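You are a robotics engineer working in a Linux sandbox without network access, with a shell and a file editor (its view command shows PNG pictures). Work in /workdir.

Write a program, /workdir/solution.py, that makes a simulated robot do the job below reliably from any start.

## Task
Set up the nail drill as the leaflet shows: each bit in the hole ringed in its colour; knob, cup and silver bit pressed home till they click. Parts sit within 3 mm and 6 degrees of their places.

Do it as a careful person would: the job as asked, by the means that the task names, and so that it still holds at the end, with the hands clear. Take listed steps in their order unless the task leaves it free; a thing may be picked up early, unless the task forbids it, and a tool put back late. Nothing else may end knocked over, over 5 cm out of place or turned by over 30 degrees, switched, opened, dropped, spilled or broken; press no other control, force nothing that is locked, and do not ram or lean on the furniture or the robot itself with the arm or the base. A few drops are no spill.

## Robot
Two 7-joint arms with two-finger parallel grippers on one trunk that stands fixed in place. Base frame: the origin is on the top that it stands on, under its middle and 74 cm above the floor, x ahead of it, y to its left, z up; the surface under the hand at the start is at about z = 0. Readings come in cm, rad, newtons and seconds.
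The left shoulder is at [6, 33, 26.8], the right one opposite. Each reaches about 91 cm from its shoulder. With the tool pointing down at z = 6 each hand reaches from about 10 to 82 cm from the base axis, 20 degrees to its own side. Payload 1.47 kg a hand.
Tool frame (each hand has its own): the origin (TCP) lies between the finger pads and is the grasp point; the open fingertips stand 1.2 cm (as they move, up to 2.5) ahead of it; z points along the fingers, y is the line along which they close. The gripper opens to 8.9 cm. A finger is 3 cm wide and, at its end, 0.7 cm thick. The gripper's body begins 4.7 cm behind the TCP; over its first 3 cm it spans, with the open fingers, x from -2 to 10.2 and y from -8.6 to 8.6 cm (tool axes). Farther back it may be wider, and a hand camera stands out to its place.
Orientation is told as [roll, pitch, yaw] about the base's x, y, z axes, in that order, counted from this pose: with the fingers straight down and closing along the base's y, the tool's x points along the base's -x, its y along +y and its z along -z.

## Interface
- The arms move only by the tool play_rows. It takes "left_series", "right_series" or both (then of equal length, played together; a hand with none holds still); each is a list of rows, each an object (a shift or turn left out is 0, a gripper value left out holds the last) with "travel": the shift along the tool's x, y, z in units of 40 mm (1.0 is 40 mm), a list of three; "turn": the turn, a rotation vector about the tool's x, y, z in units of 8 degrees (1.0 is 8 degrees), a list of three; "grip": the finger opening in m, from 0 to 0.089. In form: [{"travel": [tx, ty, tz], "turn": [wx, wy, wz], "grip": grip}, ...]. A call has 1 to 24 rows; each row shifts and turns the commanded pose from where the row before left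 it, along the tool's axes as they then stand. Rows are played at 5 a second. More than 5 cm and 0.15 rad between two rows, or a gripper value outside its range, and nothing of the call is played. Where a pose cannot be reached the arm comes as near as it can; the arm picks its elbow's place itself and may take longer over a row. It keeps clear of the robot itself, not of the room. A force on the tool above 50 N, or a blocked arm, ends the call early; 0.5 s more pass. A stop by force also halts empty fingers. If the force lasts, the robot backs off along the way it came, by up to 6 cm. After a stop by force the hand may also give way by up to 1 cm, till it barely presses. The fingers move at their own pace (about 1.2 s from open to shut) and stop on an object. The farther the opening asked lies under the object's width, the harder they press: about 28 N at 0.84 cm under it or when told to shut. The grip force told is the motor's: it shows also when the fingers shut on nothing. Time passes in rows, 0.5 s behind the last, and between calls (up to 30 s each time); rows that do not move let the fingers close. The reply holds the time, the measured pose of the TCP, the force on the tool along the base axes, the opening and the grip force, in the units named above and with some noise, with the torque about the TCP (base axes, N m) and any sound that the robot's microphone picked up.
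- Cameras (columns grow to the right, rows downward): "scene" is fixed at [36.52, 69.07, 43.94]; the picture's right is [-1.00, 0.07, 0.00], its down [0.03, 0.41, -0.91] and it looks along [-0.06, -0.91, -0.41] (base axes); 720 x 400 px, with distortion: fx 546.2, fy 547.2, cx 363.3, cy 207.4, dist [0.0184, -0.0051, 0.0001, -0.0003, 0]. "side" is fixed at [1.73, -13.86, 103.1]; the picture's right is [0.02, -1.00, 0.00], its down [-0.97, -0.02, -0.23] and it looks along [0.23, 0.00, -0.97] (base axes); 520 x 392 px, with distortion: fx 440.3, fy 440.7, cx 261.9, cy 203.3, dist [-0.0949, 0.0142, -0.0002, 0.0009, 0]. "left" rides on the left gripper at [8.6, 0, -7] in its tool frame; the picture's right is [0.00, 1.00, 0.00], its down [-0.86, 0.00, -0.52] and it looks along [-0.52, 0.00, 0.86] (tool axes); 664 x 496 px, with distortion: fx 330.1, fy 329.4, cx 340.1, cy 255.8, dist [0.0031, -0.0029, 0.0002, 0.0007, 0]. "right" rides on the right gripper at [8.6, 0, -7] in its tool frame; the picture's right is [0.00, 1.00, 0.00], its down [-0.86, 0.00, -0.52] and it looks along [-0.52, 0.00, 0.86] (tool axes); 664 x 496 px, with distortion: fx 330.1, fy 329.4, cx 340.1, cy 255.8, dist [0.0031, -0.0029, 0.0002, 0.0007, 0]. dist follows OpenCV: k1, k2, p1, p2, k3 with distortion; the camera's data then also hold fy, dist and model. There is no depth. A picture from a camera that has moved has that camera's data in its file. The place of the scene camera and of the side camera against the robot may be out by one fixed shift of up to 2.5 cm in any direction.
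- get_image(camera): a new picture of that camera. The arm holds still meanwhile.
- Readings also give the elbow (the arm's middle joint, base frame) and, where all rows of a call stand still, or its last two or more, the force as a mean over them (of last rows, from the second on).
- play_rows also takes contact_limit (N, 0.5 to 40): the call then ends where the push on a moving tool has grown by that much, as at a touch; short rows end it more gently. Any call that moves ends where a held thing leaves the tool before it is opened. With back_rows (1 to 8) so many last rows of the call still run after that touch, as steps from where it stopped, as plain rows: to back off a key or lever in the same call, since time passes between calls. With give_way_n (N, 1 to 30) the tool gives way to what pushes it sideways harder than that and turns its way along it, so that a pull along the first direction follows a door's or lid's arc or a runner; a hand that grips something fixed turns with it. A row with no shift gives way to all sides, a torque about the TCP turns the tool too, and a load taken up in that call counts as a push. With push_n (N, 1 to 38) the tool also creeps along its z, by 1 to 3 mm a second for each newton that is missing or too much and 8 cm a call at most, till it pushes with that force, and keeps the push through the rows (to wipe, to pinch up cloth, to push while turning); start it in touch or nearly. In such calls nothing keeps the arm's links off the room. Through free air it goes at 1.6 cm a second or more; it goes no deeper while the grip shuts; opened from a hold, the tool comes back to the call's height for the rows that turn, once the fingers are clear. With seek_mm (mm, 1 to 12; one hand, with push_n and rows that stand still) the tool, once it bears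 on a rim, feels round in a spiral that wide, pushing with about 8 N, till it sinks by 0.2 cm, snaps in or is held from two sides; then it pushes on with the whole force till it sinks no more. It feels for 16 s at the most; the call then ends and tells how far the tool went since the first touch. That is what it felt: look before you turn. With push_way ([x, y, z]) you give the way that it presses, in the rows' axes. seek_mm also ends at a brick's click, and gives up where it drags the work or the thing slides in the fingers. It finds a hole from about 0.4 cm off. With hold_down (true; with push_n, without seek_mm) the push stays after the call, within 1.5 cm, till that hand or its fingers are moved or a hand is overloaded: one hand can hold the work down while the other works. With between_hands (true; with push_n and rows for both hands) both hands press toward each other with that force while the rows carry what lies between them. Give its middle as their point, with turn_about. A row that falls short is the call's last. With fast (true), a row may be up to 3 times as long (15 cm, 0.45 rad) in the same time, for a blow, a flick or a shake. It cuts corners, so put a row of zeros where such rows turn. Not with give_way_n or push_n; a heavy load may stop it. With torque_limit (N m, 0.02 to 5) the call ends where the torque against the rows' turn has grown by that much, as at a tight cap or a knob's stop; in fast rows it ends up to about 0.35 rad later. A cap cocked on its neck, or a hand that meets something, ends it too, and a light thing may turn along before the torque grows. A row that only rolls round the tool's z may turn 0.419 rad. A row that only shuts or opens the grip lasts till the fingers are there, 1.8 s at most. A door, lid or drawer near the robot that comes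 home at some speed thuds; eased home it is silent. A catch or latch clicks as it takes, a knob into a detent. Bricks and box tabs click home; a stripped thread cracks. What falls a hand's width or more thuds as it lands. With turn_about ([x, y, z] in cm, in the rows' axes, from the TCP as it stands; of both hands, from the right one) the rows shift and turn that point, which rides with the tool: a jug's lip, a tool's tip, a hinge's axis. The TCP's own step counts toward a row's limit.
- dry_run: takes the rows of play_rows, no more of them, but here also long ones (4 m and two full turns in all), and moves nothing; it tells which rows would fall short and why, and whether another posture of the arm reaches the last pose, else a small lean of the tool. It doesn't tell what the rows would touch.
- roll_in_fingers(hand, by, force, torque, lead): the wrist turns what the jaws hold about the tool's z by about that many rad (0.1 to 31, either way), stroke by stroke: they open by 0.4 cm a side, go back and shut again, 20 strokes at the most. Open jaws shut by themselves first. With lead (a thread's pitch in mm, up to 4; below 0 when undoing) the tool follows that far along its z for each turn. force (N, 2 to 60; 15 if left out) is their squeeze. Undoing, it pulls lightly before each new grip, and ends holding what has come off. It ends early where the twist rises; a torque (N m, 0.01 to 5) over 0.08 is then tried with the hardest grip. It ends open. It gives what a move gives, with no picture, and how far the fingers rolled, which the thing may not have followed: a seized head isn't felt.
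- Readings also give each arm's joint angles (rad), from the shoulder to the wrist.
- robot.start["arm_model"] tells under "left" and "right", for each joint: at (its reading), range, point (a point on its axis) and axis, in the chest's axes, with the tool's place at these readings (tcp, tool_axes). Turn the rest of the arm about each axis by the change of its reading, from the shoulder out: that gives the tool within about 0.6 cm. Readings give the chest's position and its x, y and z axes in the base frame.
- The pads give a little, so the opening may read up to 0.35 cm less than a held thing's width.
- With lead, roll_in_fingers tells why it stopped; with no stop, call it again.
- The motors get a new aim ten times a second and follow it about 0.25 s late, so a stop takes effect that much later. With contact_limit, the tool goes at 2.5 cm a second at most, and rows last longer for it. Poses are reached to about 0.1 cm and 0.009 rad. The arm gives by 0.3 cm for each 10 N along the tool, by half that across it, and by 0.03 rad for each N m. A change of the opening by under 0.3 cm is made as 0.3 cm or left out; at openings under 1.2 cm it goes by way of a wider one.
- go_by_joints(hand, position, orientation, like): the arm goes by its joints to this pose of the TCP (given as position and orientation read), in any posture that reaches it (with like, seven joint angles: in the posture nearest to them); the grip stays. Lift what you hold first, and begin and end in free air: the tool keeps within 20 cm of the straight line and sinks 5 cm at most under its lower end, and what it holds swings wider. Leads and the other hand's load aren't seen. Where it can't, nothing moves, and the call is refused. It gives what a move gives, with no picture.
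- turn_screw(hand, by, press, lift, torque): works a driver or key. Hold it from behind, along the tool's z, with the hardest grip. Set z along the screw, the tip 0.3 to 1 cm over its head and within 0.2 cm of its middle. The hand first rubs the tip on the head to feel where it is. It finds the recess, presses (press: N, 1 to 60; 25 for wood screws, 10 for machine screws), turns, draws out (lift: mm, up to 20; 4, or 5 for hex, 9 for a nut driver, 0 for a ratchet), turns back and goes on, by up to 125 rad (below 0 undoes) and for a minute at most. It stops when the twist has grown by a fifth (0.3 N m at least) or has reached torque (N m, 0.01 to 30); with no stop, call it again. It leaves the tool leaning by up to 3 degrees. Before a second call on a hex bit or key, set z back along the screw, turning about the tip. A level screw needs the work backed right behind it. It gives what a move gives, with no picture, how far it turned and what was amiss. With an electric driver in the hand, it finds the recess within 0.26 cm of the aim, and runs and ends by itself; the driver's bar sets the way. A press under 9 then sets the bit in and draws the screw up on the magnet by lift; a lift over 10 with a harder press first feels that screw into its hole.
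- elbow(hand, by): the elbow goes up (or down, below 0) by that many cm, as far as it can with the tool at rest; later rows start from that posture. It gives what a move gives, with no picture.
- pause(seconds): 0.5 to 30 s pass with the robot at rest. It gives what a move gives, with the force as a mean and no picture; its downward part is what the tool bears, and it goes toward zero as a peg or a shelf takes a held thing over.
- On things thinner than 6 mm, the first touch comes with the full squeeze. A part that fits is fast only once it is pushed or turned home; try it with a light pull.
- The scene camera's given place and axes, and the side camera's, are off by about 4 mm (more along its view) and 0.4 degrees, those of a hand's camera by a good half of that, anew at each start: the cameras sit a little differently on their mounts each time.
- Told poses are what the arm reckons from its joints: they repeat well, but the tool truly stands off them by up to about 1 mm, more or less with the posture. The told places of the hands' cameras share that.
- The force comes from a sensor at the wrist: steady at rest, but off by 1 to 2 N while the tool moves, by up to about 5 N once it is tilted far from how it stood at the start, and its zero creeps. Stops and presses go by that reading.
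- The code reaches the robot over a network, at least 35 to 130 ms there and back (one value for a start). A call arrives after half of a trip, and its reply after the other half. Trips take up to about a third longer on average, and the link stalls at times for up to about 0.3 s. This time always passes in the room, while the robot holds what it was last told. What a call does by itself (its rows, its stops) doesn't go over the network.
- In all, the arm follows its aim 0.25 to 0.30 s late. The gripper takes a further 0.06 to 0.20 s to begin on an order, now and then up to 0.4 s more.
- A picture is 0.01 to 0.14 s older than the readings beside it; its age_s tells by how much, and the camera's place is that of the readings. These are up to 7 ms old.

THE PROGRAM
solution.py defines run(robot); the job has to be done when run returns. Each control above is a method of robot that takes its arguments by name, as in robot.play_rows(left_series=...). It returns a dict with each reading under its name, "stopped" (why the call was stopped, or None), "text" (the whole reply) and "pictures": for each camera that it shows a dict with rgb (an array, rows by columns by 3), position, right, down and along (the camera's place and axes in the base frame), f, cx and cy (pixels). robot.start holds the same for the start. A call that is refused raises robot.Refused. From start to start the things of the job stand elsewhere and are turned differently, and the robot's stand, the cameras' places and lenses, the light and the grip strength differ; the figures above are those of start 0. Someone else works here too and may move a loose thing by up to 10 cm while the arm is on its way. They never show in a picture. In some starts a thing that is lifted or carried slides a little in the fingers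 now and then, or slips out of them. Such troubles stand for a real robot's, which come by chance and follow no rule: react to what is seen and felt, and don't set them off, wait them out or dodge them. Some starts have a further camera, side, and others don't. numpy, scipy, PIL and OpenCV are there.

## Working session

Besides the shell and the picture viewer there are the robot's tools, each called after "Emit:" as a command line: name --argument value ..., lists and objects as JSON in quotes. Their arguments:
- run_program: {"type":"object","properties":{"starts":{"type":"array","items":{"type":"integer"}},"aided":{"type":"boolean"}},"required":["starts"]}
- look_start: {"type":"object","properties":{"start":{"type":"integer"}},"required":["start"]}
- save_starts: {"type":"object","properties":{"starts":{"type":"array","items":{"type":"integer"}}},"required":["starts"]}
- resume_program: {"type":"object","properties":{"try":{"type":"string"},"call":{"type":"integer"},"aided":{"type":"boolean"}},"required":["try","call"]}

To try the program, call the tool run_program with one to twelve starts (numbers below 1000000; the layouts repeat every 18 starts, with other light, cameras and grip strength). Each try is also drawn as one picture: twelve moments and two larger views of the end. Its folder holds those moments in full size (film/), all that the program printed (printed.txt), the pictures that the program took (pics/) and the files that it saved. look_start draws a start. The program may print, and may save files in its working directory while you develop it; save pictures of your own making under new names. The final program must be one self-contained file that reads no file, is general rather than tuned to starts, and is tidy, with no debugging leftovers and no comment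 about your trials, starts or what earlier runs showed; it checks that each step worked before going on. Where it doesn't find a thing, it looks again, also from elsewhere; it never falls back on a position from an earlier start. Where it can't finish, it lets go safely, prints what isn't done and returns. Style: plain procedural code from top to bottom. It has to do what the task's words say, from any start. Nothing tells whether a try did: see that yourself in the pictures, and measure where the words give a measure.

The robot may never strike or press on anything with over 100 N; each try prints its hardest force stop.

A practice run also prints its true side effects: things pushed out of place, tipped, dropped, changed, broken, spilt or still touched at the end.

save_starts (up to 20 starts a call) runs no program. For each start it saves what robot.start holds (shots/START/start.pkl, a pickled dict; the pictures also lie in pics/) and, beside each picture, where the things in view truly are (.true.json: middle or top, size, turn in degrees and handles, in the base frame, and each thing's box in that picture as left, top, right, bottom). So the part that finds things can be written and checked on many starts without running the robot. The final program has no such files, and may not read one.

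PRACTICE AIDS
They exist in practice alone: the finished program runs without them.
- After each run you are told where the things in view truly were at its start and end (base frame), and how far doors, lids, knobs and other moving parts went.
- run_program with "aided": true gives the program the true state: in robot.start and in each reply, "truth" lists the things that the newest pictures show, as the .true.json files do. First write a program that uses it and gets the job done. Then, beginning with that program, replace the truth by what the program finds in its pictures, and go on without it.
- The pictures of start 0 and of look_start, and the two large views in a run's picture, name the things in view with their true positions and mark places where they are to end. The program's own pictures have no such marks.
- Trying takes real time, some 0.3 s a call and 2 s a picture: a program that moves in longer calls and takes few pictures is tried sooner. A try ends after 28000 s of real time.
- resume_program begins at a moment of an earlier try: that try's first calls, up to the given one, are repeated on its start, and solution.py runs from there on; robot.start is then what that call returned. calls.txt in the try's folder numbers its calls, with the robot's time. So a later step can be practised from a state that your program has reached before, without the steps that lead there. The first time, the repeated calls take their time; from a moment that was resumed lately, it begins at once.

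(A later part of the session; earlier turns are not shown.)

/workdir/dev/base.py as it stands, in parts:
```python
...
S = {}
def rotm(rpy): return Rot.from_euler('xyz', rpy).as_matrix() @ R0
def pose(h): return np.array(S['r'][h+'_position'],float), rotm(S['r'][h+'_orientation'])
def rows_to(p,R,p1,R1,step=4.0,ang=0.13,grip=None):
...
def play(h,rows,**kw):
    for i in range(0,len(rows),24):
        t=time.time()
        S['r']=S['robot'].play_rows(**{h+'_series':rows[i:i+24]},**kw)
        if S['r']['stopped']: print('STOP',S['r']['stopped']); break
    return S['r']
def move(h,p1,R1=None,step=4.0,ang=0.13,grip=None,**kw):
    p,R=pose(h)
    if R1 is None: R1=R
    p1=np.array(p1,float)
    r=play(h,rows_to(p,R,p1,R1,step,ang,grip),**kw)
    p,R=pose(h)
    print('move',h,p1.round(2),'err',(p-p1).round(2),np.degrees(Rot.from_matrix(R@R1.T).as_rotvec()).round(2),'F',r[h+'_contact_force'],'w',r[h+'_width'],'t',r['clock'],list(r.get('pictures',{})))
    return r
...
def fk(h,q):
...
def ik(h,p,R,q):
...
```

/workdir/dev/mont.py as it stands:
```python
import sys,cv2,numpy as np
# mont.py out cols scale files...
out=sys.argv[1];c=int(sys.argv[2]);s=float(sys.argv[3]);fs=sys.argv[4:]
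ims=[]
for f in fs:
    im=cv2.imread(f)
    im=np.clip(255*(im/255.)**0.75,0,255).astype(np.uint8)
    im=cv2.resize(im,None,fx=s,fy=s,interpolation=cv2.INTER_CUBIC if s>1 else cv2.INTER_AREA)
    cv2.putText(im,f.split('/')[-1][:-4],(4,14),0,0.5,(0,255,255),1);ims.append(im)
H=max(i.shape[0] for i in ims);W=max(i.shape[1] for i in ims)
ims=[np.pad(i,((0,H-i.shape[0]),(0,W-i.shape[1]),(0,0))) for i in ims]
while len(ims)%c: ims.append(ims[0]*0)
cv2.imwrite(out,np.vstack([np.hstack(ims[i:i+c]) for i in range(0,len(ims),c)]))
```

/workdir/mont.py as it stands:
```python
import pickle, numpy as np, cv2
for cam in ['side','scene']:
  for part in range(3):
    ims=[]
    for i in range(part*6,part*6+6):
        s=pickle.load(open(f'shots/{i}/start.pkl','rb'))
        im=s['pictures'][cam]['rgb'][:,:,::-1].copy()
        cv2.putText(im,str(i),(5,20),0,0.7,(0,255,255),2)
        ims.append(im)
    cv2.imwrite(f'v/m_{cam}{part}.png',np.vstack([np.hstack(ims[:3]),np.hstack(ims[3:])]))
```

```bash
cd /workdir/runs/005_start0; python3 ../../dev/mont.py ../../v/a.png 4 0.75 fing_l0.089.png fing_l0.036.png fing_l0.012.png fing_l0.0.png fing_r0.089.png fing_r0.036.png fing_r0.012.png fing_r0.0.png fing_side0.png fing_side1.png sc.png sd.png; grep -o "{'name': '[a-z ]*'" printed.txt | sort | uniq -c
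```

```text
      4 {'name': 'bit block'
      4 {'name': 'blue ball bit'
      4 {'name': 'charging cup'
      4 {'name': 'clear hood'
      4 {'name': 'drill handpiece'
      4 {'name': 'green bullet bit'
      8 {'name': 'orange sanding sleeve'
      4 {'name': 'pink cone bit'
      8 {'name': 'purple sanding sleeve'
      4 {'name': 'red drum bit'
      4 {'name': 'speed knob'
      4 {'name': 'white flame bit'
      4 {'name': 'wire brush'
      4 {'name': 'yellow barrel bit'
```

View /workdir/v/a.png

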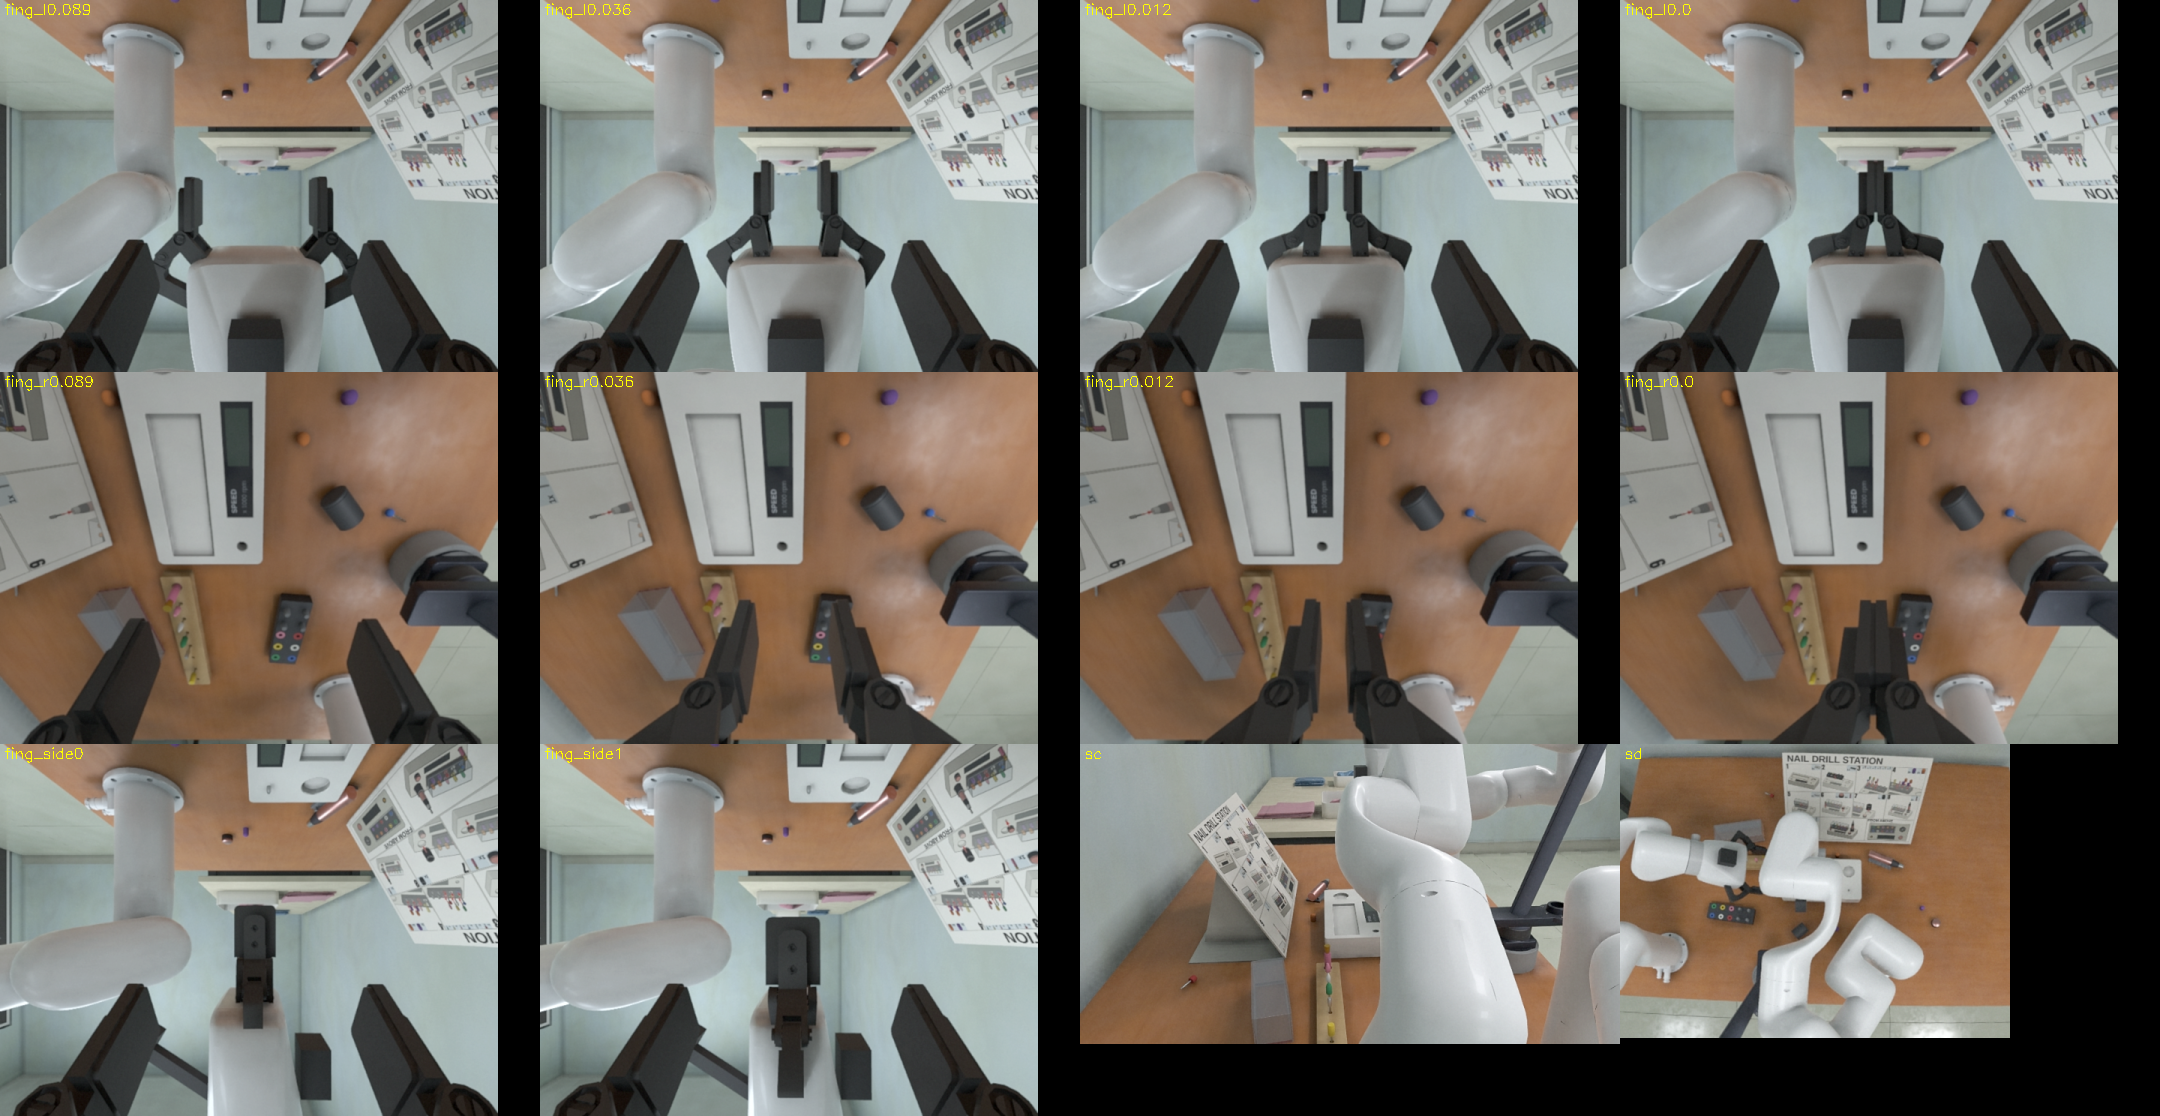

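```bash
cd /workdir; cat > dev/rect.py <<'E'
import pickle,numpy as np,cv2
def load(f): return pickle.load(open(f,'rb'))
def proj(p,X):
    X=np.asarray(X,float)-p['position']
    z=X@p['along'];x=X@p['right']/z;y=X@p['down']/z
    k=p['dist'];r2=x*x+y*y;g=1+k[0]*r2+k[1]*r2*r2
    xd=x*g+2*k[2]*x*y+k[3]*(r2+2*x*x);yd=y*g+k[2]*(r2+2*y*y)+2*k[3]*x*y
    return np.stack([xd*p['f']+p['cx'],yd*p['fy']+p['cy']],-1)
def rect(p,o,u,v,ur,vr,s=60,grid=1,gam=0.6):
    a,b=np.meshgrid(np.arange(ur[0],ur[1],1/s),np.arange(vr[0],vr[1],1/s))
    X=np.array(o,float)+a[...,None]*np.array(u,float)+b[...,None]*np.array(v,float)
    uv=proj(p,X).astype(np.float32)
    im=cv2.remap(p['rgb'][:,:,::-1].copy(),uv[...,0],uv[...,1],cv2.INTER_CUBIC)
    im=np.clip(255*(im/255.)**gam,0,255).astype(np.uint8)
    ov=im.copy()
    for x in np.arange(np.ceil(ur[0]/grid)*grid,ur[1],grid):
        c=int(round((x-ur[0])*s));cv2.line(ov,(c,0),(c,im.shape[0]),(255,255,0),1);cv2.putText(im,f'{x:g}',(c+2,12),0,0.4,(0,255,255),1)
    for y in np.arange(np.ceil(vr[0]/grid)*grid,vr[1],grid):
        c=int(round((y-vr[0])*s));cv2.line(ov,(0,c),(im.shape[1],c),(255,255,0),1);cv2.putText(im,f'{y:g}',(2,c+12),0,0.4,(0,255,255),1)
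    return cv2.addWeighted(im,0.7,ov,0.3,0)
def grid(ims,c,out):
    H=max(i.shape[0] for i in ims);W=max(i.shape[1] for i in ims)
    ims=[np.pad(i,((0,H-i.shape[0]),(0,W-i.shape[1]),(0,0))) for i in ims]
    while len(ims)%c: ims.append(ims[0]*0)
    cv2.imwrite(out,np.vstack([np.hstack(ims[i:i+c]) for i in range(0,len(ims),c)]))
E
cd dev; python3 - <<'E'
from rect import *
d='../runs/005_start0/'
ims=[rect(load(d+f'fing_l{g}.pkl'),[25.04,-8.7,25.03],[1,0,0],[0,0,-1],(-9,9),(-10,4),36) for g in (0.089,0.06,0.036,0.012)]
ims+=[rect(load(d+f'fing_side0.pkl'),[25,-9.3,25.0],[1,0,0],[0,0,-1],(-11,8),(-11,4),34)]
ims+=[rect(load(d+f'fing_side1.pkl'),[25,-4.9,25.0],[1,0,0],[0,0,-1],(-9,9),(-10,4),36)]
grid(ims,3,'../v/a.png')
E
```

```text
(no output)
```

View /workdir/v/a.png

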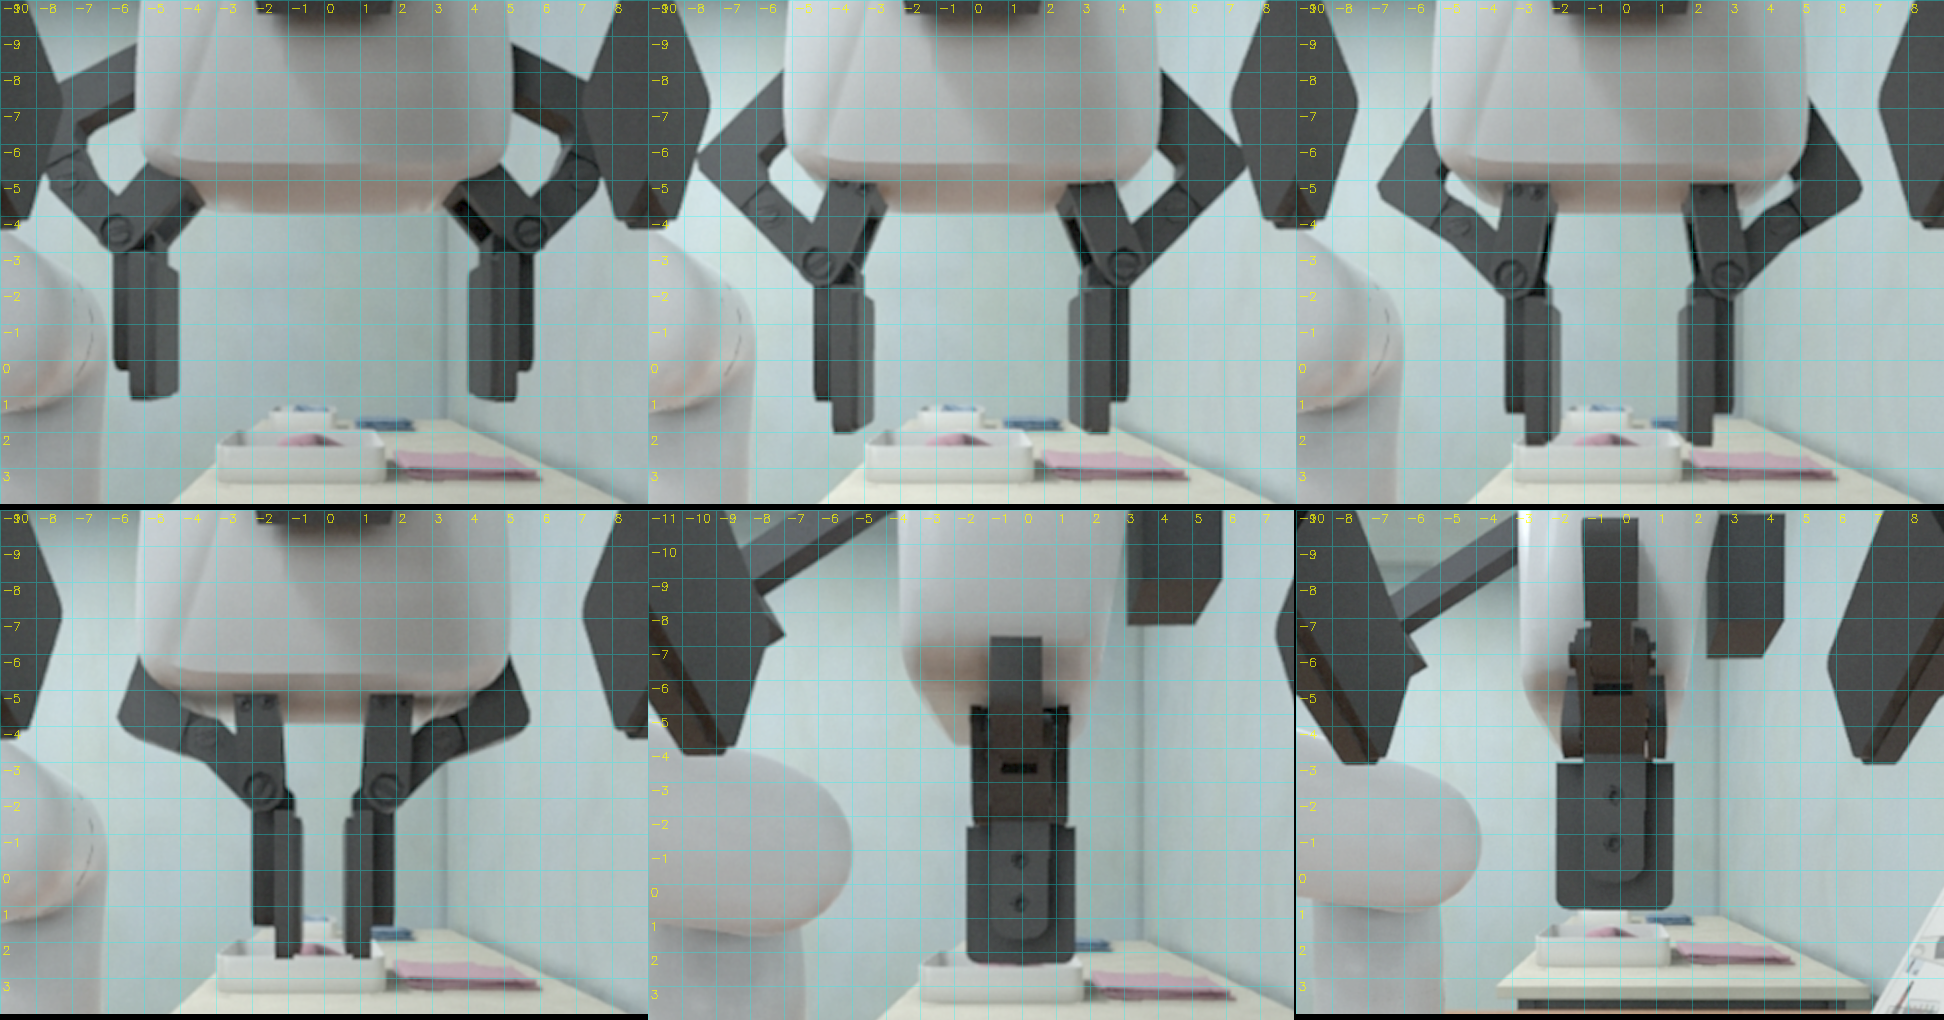

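```bash
cd /workdir/dev; cat >> rect.py <<'E'
def ray(p,u,v):
    K=np.array([[p['f'],0,p['cx']],[0,p['fy'],p['cy']],[0,0,1]])
    x,y=cv2.undistortPoints(np.array([[[u,v]]],float),K,np.array(p['dist']))[0,0]
    d=p['right']*x+p['down']*y+p['along'];return p['position'],d/np.linalg.norm(d)
def tri(rs):
    A=sum(np.eye(3)-np.outer(d,d) for o,d in rs);b=sum((np.eye(3)-np.outer(d,d))@o for o,d in rs);return np.linalg.solve(A,b)
def crop(p,u,v,h=40,s=6,gam=0.7):
    im=cv2.getRectSubPix(p['rgb'][:,:,::-1].copy(),(2*h,2*h),(u,v))
    im=cv2.resize(im,None,fx=s,fy=s,interpolation=cv2.INTER_CUBIC)
    return np.clip(255*(im/255.)**gam,0,255).astype(np.uint8)
E
python3 - <<'E'
from rect import *
d='../runs/004_start0/'
L=lambda n:load(d+n+'.pkl')
print(tri([ray(L('base_top'),240,189),ray(L('base_a'),890-664,193),ray(L('base_b'),1728-1328,224),ray(L('base_c'),397,782-496)]))
print(tri([ray(L('base_top'),409,189),ray(L('base_a'),1076-664,193),ray(L('base_d'),884-664,721-496)]))
print('block',tri([ray(L('block_top'),460,241),ray(L('block_a'),980-664,130)]))
ims=[rect(L('base_top'),[0,0,4.8],[0,1,0],[1,0,0],(-27,0),(22,38),40),
np.vstack([np.hstack([crop(L('base_b'),304,263,25,6),crop(L('base_c'),325,250,25,6),crop(L('base_top'),180,215,25,6)]),np.hstack([crop(L('block_a'),316,130,25,6),crop(L('block_a'),305,308,25,6),crop(L('hp_b'),300,178,25,6)])]),
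np.hstack([crop(L('base_c'),218,288,50,5),crop(L('base_d'),316,253,50,5)]),np.hstack([crop(L('block_a'),285,440,50,5),crop(L('cup_b'),340,265,80,3)[:500]if 0 else crop(L('knob_a'),338,262,50,5)])]
grid(ims,2,'../v/a.png')
E
```

```text
[ 25.35887908 -19.63237064   5.42467111]
[25.49524601 -8.7637928   5.02626302]
block [18.25811329 19.66310389  2.28582899]
```

View /workdir/v/a.png

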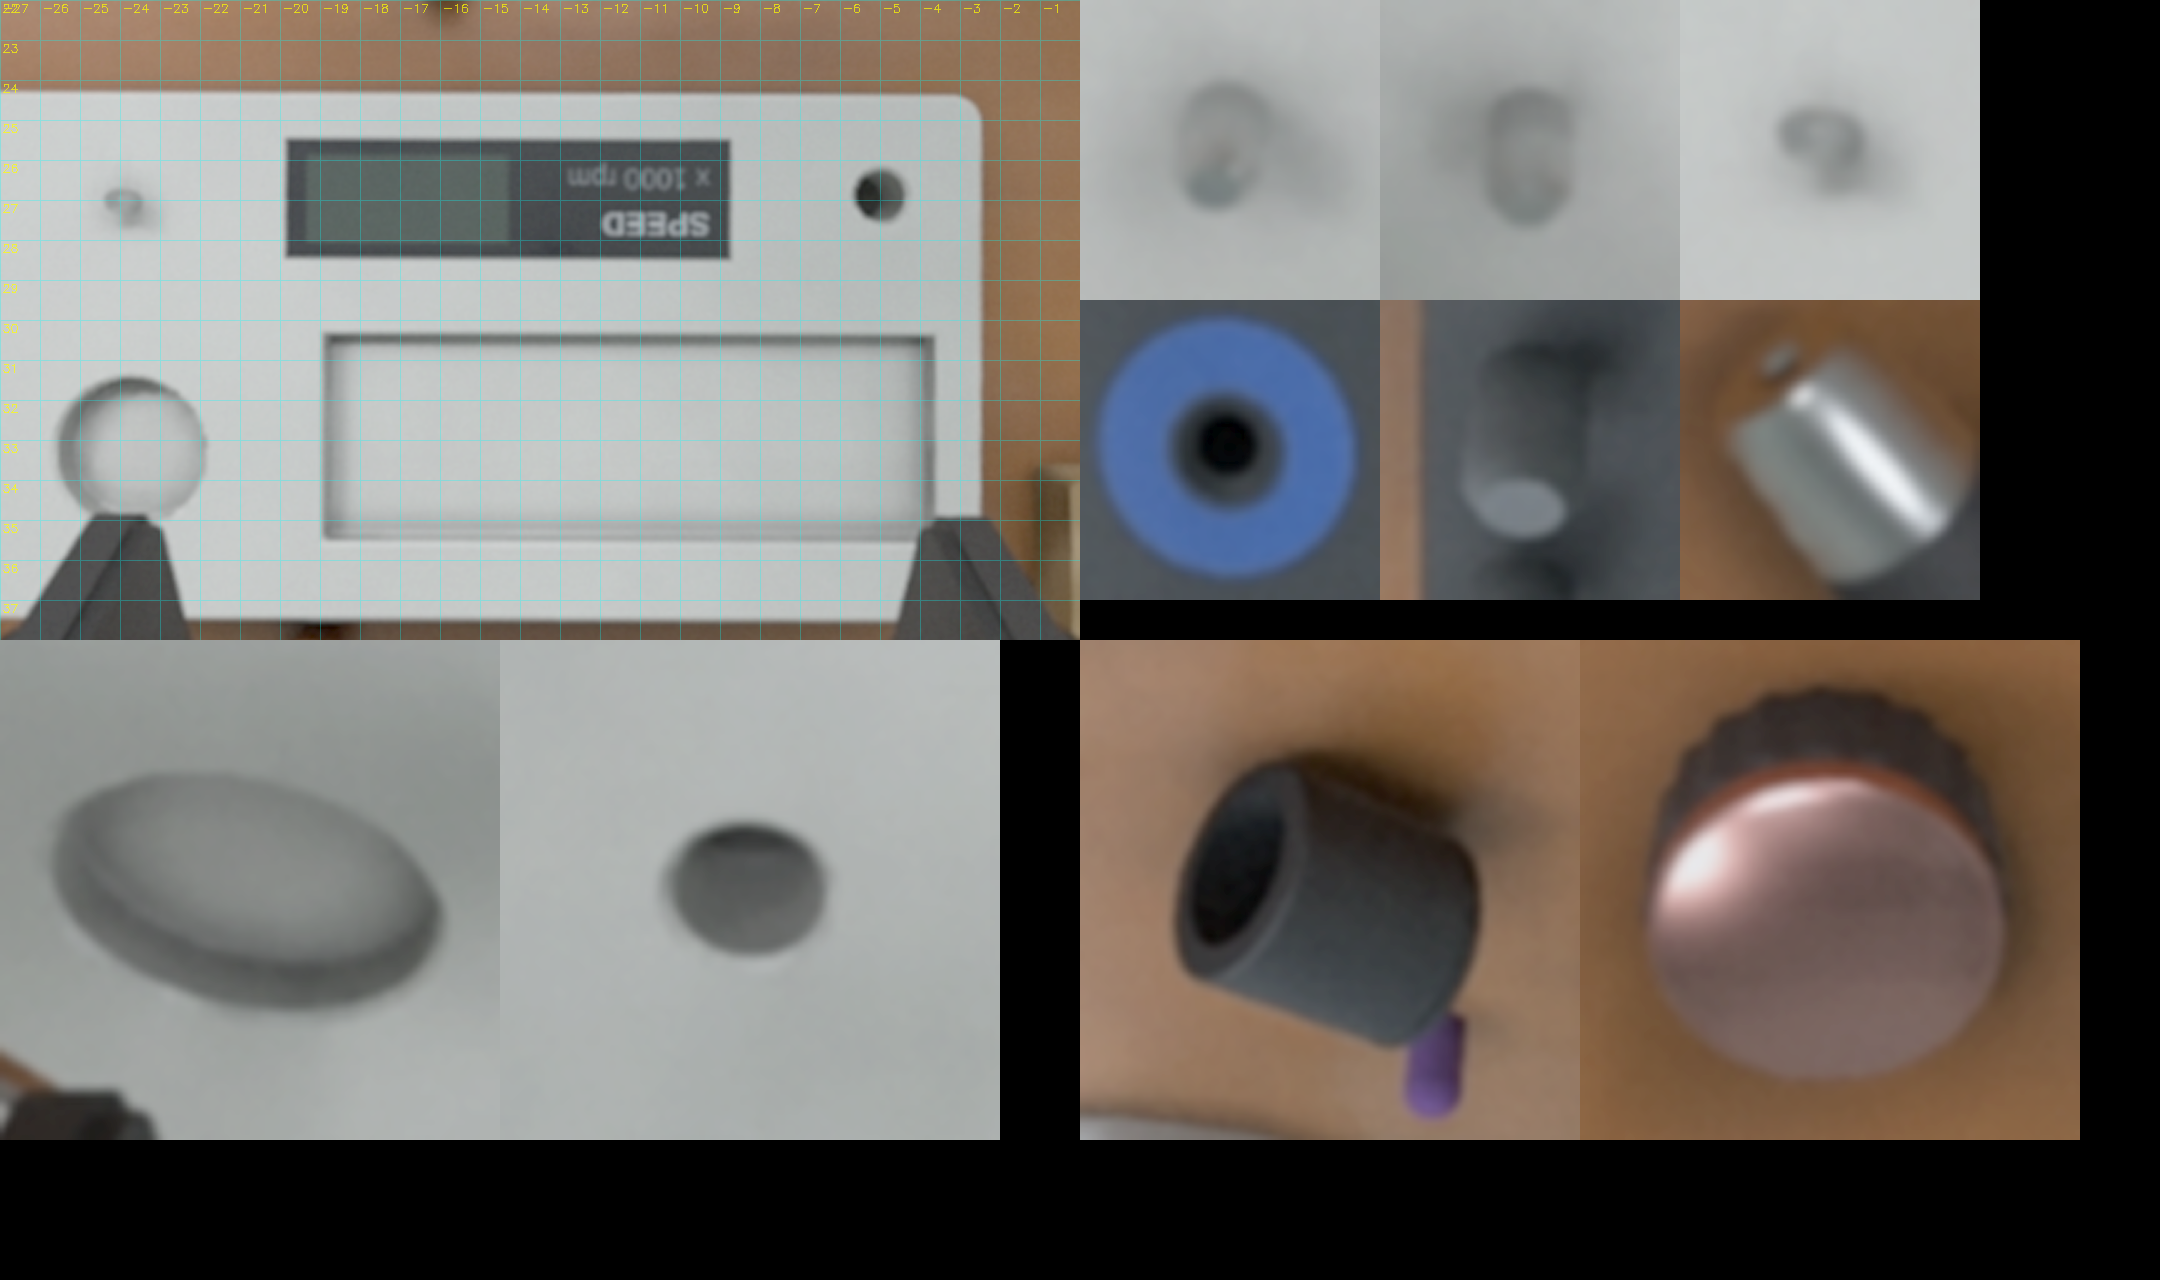

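```bash
cd /workdir/dev; python3 - <<'E'
import pickle,numpy as np
exec(open('base.py').read())
class Rb: pass
np.set_printoptions(suppress=True,precision=3)
for st in (0,3):
  rb=Rb();rb.start=pickle.load(open(f'../shots/{st}/start.pkl','rb'));S['robot']=rb
  for h in ('left','right'):
    p,R,ax,pt=fk(h,np.zeros(7));print(h,p,R.T.round(3).tolist());print(np.c_[ax,pt])
for st in range(18):
    s=pickle.load(open(f'../shots/{st}/start.pkl','rb'));print(st,s['left_joint angles'],s['right_joint angles'])
E
cd ..; cat > dev/e4.py <<'E'
def run(robot):
    S['robot']=robot;S['r']=robot.start
    h='right'
    t=time.time()
    tgt=[22,-5,10.0]
    def show(tag,r): print(tag,r[h+'_position'],r[h+'_orientation'],r[h+'_joint angles'],r[h+'_contact_force'],r[h+'_width'],r[h+'_gripper_force'],r['clock'],r['stopped'])
    move(h,[22,-15,30])
    q=ik(h,np.array(tgt),rotm([0,0,0]),S['r'][h+'_joint angles'])
    S['r']=r=robot.go_by_joints(hand=h,position=tgt,orientation=[0,0,0],like=list(map(float,q)));show('gbj',r);print(q)
    for i in range(14):
        show('y.03',play(h,[{'travel':[0,0.03/4,0]}]))
    for i in range(3):
        S['r']=r=robot.go_by_joints(hand=h,position=tgt,orientation=[0,0,0],like=r[h+'_joint angles']);show('gbj',r)
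    show('shut',play(h,[{'grip':0.0}]))
    show('down',play(h,[{'travel':[0,0,0.75]}]*2))
    for step,lim in ((0.5,2),(0.2,2),(0.1,1),(0.05,1),(0.2,8)):
        r=play(h,[{'travel':[0,0,step/4]}]*24,contact_limit=lim);show(f'touch{step}',r)
        if step==0.5: print(r['text'])
        show('zero',play(h,[{'travel':[0,0,0]}]*2))
        show('up',play(h,[{'travel':[0,0,-0.2]}]))
    r=play(h,[{'travel':[0,0,0]}]*10,push_n=10);show('push',r);print(r['text'][-300:])
    show('zero',play(h,[{'travel':[0,0,0]}]*2))
    show('up',play(h,[{'travel':[0,0,-0.25]}]))
    show('up',play(h,[{'travel':[0,0,-0.25]}]))
    for g in (0.01,0.015,0.017,0.019,0.014,0.008,0.006,0.011): show(f'g{g}',play(h,[{'grip':g}]))
    print('wall',time.time()-t)
E
cat dev/base.py dev/e4.py > solution.py
```

```text
left [ -4.117  33.007 115.026] [[-1.0, 0.0, -0.0], [-0.0, -1.0, 0.0], [-0.0, 0.0, 1.0]]
[[  0.      0.     -1.      6.     33.     26.8  ]
 [  0.      1.      0.      6.     33.     26.8  ]
 [ -0.     -0.     -1.      6.     33.     56.107]
 [  0.      1.      0.     11.248  32.997  56.101]
 [  0.      0.     -1.      3.496  33.003  90.352]
 [  0.      1.      0.      3.496  33.003  90.352]
 [  0.     -0.     -1.     -4.107  33.006 100.046]]
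right [ -4.102 -32.99  115.033] [[-1.0, -0.0, -0.0], [0.0, -1.0, 0.0], [-0.0, 0.0, 1.0]]
[[  0.      0.      1.      6.    -33.     26.8  ]
 [ -0.      1.      0.      6.    -33.     26.8  ]
 [ -0.      0.      1.      6.    -32.998  56.1  ]
 [ -0.      1.     -0.     11.251 -33.002  56.103]
 [  0.      0.      1.      3.499 -33.001  90.356]
 [ -0.      1.     -0.      3.499 -33.001  90.356]
 [ -0.      0.      1.     -4.099 -32.996 100.053]]
left [ -4.095  33.007 115.031] [[-1.0, 0.0, 0.0], [-0.0, -1.0, 0.0], [0.0, 0.0, 1.0]]
[[  0.      0.     -1.      6.     33.     26.8  ]
 [ -0.      1.      0.      6.     33.     26.8  ]
 [ -0.      0.     -1.      6.     33.003  56.101]
 [ -0.      1.     -0.     11.255  33.005  56.1  ]
 [ -0.     -0.     -1.      3.505  33.005  90.349]
 [ -0.      1.     -0.      3.505  33.005  90.349]
 [ -0.     -0.     -1.     -4.095  33.003 100.051]]
right [ -4.093 -32.992 115.029] [[-1.0, -0.0, -0.0], [0.0, -1.0, -0.0], [-0.0, -0.0, 1.0]]
[[  0.      0.      1.      6.    -33.     26.8  ]
 [  0.      1.      0.      6.    -33.     26.8  ]
 [ -0.      0.      1.      6.006 -33.     56.104]
 [ -0.      1.     -0.     11.248 -33.     56.103]
 [ -0.      0.      1.      3.501 -32.997  90.354]
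 [ -0.      1.      0.      3.501 -32.997  90.354]
 [ -0.     -0.      1.     -4.102 -32.996 100.049]]
0 [0.656, -0.387, -0.278, 2.168, -0.106, 1.347, -2.717] [1.073, -0.466, -0.414, 2.166, -0.183, 1.407, -2.412]
1 [0.726, 0.302, 0.065, 1.642, -0.023, 1.199, -2.347] [-1.182, -0.265, -0.058, 1.99, -0.016, 1.417, 1.906]
2 [-0.843, -0.382, 0.229, 2.019, 0.086, 1.496, 2.506] [0.599, 0.211, 0.143, 1.424, -0.03, 1.506, -2.402]
3 [-1.518, -0.258, -0.026, 1.929, -0.007, 1.471, 1.597] [0.744, 0.04, 0.087, 1.847, -0.003, 1.255, -2.309]
4 [0.646, -0.403, -0.295, 2.309, -0.122, 1.223, -2.728] [1.105, -0.538, -0.438, 2.126, -0.215, 1.517, -2.402]
5 [0.719, -0.52, -0.384, 2.285, -0.19, 1.347, -2.716] [0.476, 0.117, 0.199, 1.548, -0.024, 1.48, -2.464]
6 [1.056, -0.346, -0.368, 2.016, -0.124, 1.454, -2.419] [-1.007, -0.621, 0.819, 2.309, 0.456, 1.316, 2.726]
7 [1.365, -0.595, -0.782, 2.105, -0.408, 1.492, -2.429] [0.792, -0.251, -0.122, 1.997, -0.03, 1.395, -2.463]
8 [0.7, -0.197, -0.014, 1.937, -0.003, 1.401, -2.456] [1.227, -0.932, -0.674, 2.255, -0.527, 1.681, -2.423]
9 [0.668, -0.356, -0.278, 2.196, -0.099, 1.292, -2.707] [1.028, -0.464, -0.375, 2.108, -0.166, 1.47, -2.435]
10 [1.365, -0.49, -0.829, 2.185, -0.368, 1.318, -2.447] [0.747, -0.227, -0.072, 2.058, -0.016, 1.307, -2.463]
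11 [0.62, -0.501, -0.312, 2.334, -0.155, 1.293, -2.754] [0.826, -0.339, -0.188, 2.11, -0.065, 1.365, -2.482]
12 [0.695, -0.246, -0.244, 2.087, -0.061, 1.293, -2.669] [1.443, -0.408, -0.862, 2.073, -0.314, 1.353, -2.449]
13 [1.255, -0.501, -0.897, 2.11, -0.393, 1.377, -2.639] [1.11, -0.527, -0.438, 2.117, -0.216, 1.511, -2.402]
14 [-1.513, -0.267, -0.031, 2.028, -0.009, 1.381, 1.599] [0.81, 0.112, 0.077, 1.686, -0.009, 1.344, -2.255]
15 [0.686, -0.237, -0.243, 2.164, -0.061, 1.21, -2.67] [1.086, -0.578, -0.428, 2.15, -0.229, 1.527, -2.41]
16 [-1.075, -0.229, 0.702, 1.948, 0.15, 1.374, 2.726] [0.449, 0.08, 0.202, 1.789, -0.017, 1.272, -2.487]
17 [1.108, -0.867, -0.63, 2.274, -0.466, 1.621, -2.499] [0.78, -0.264, -0.119, 2.08, -0.031, 1.321, -2.47]
```

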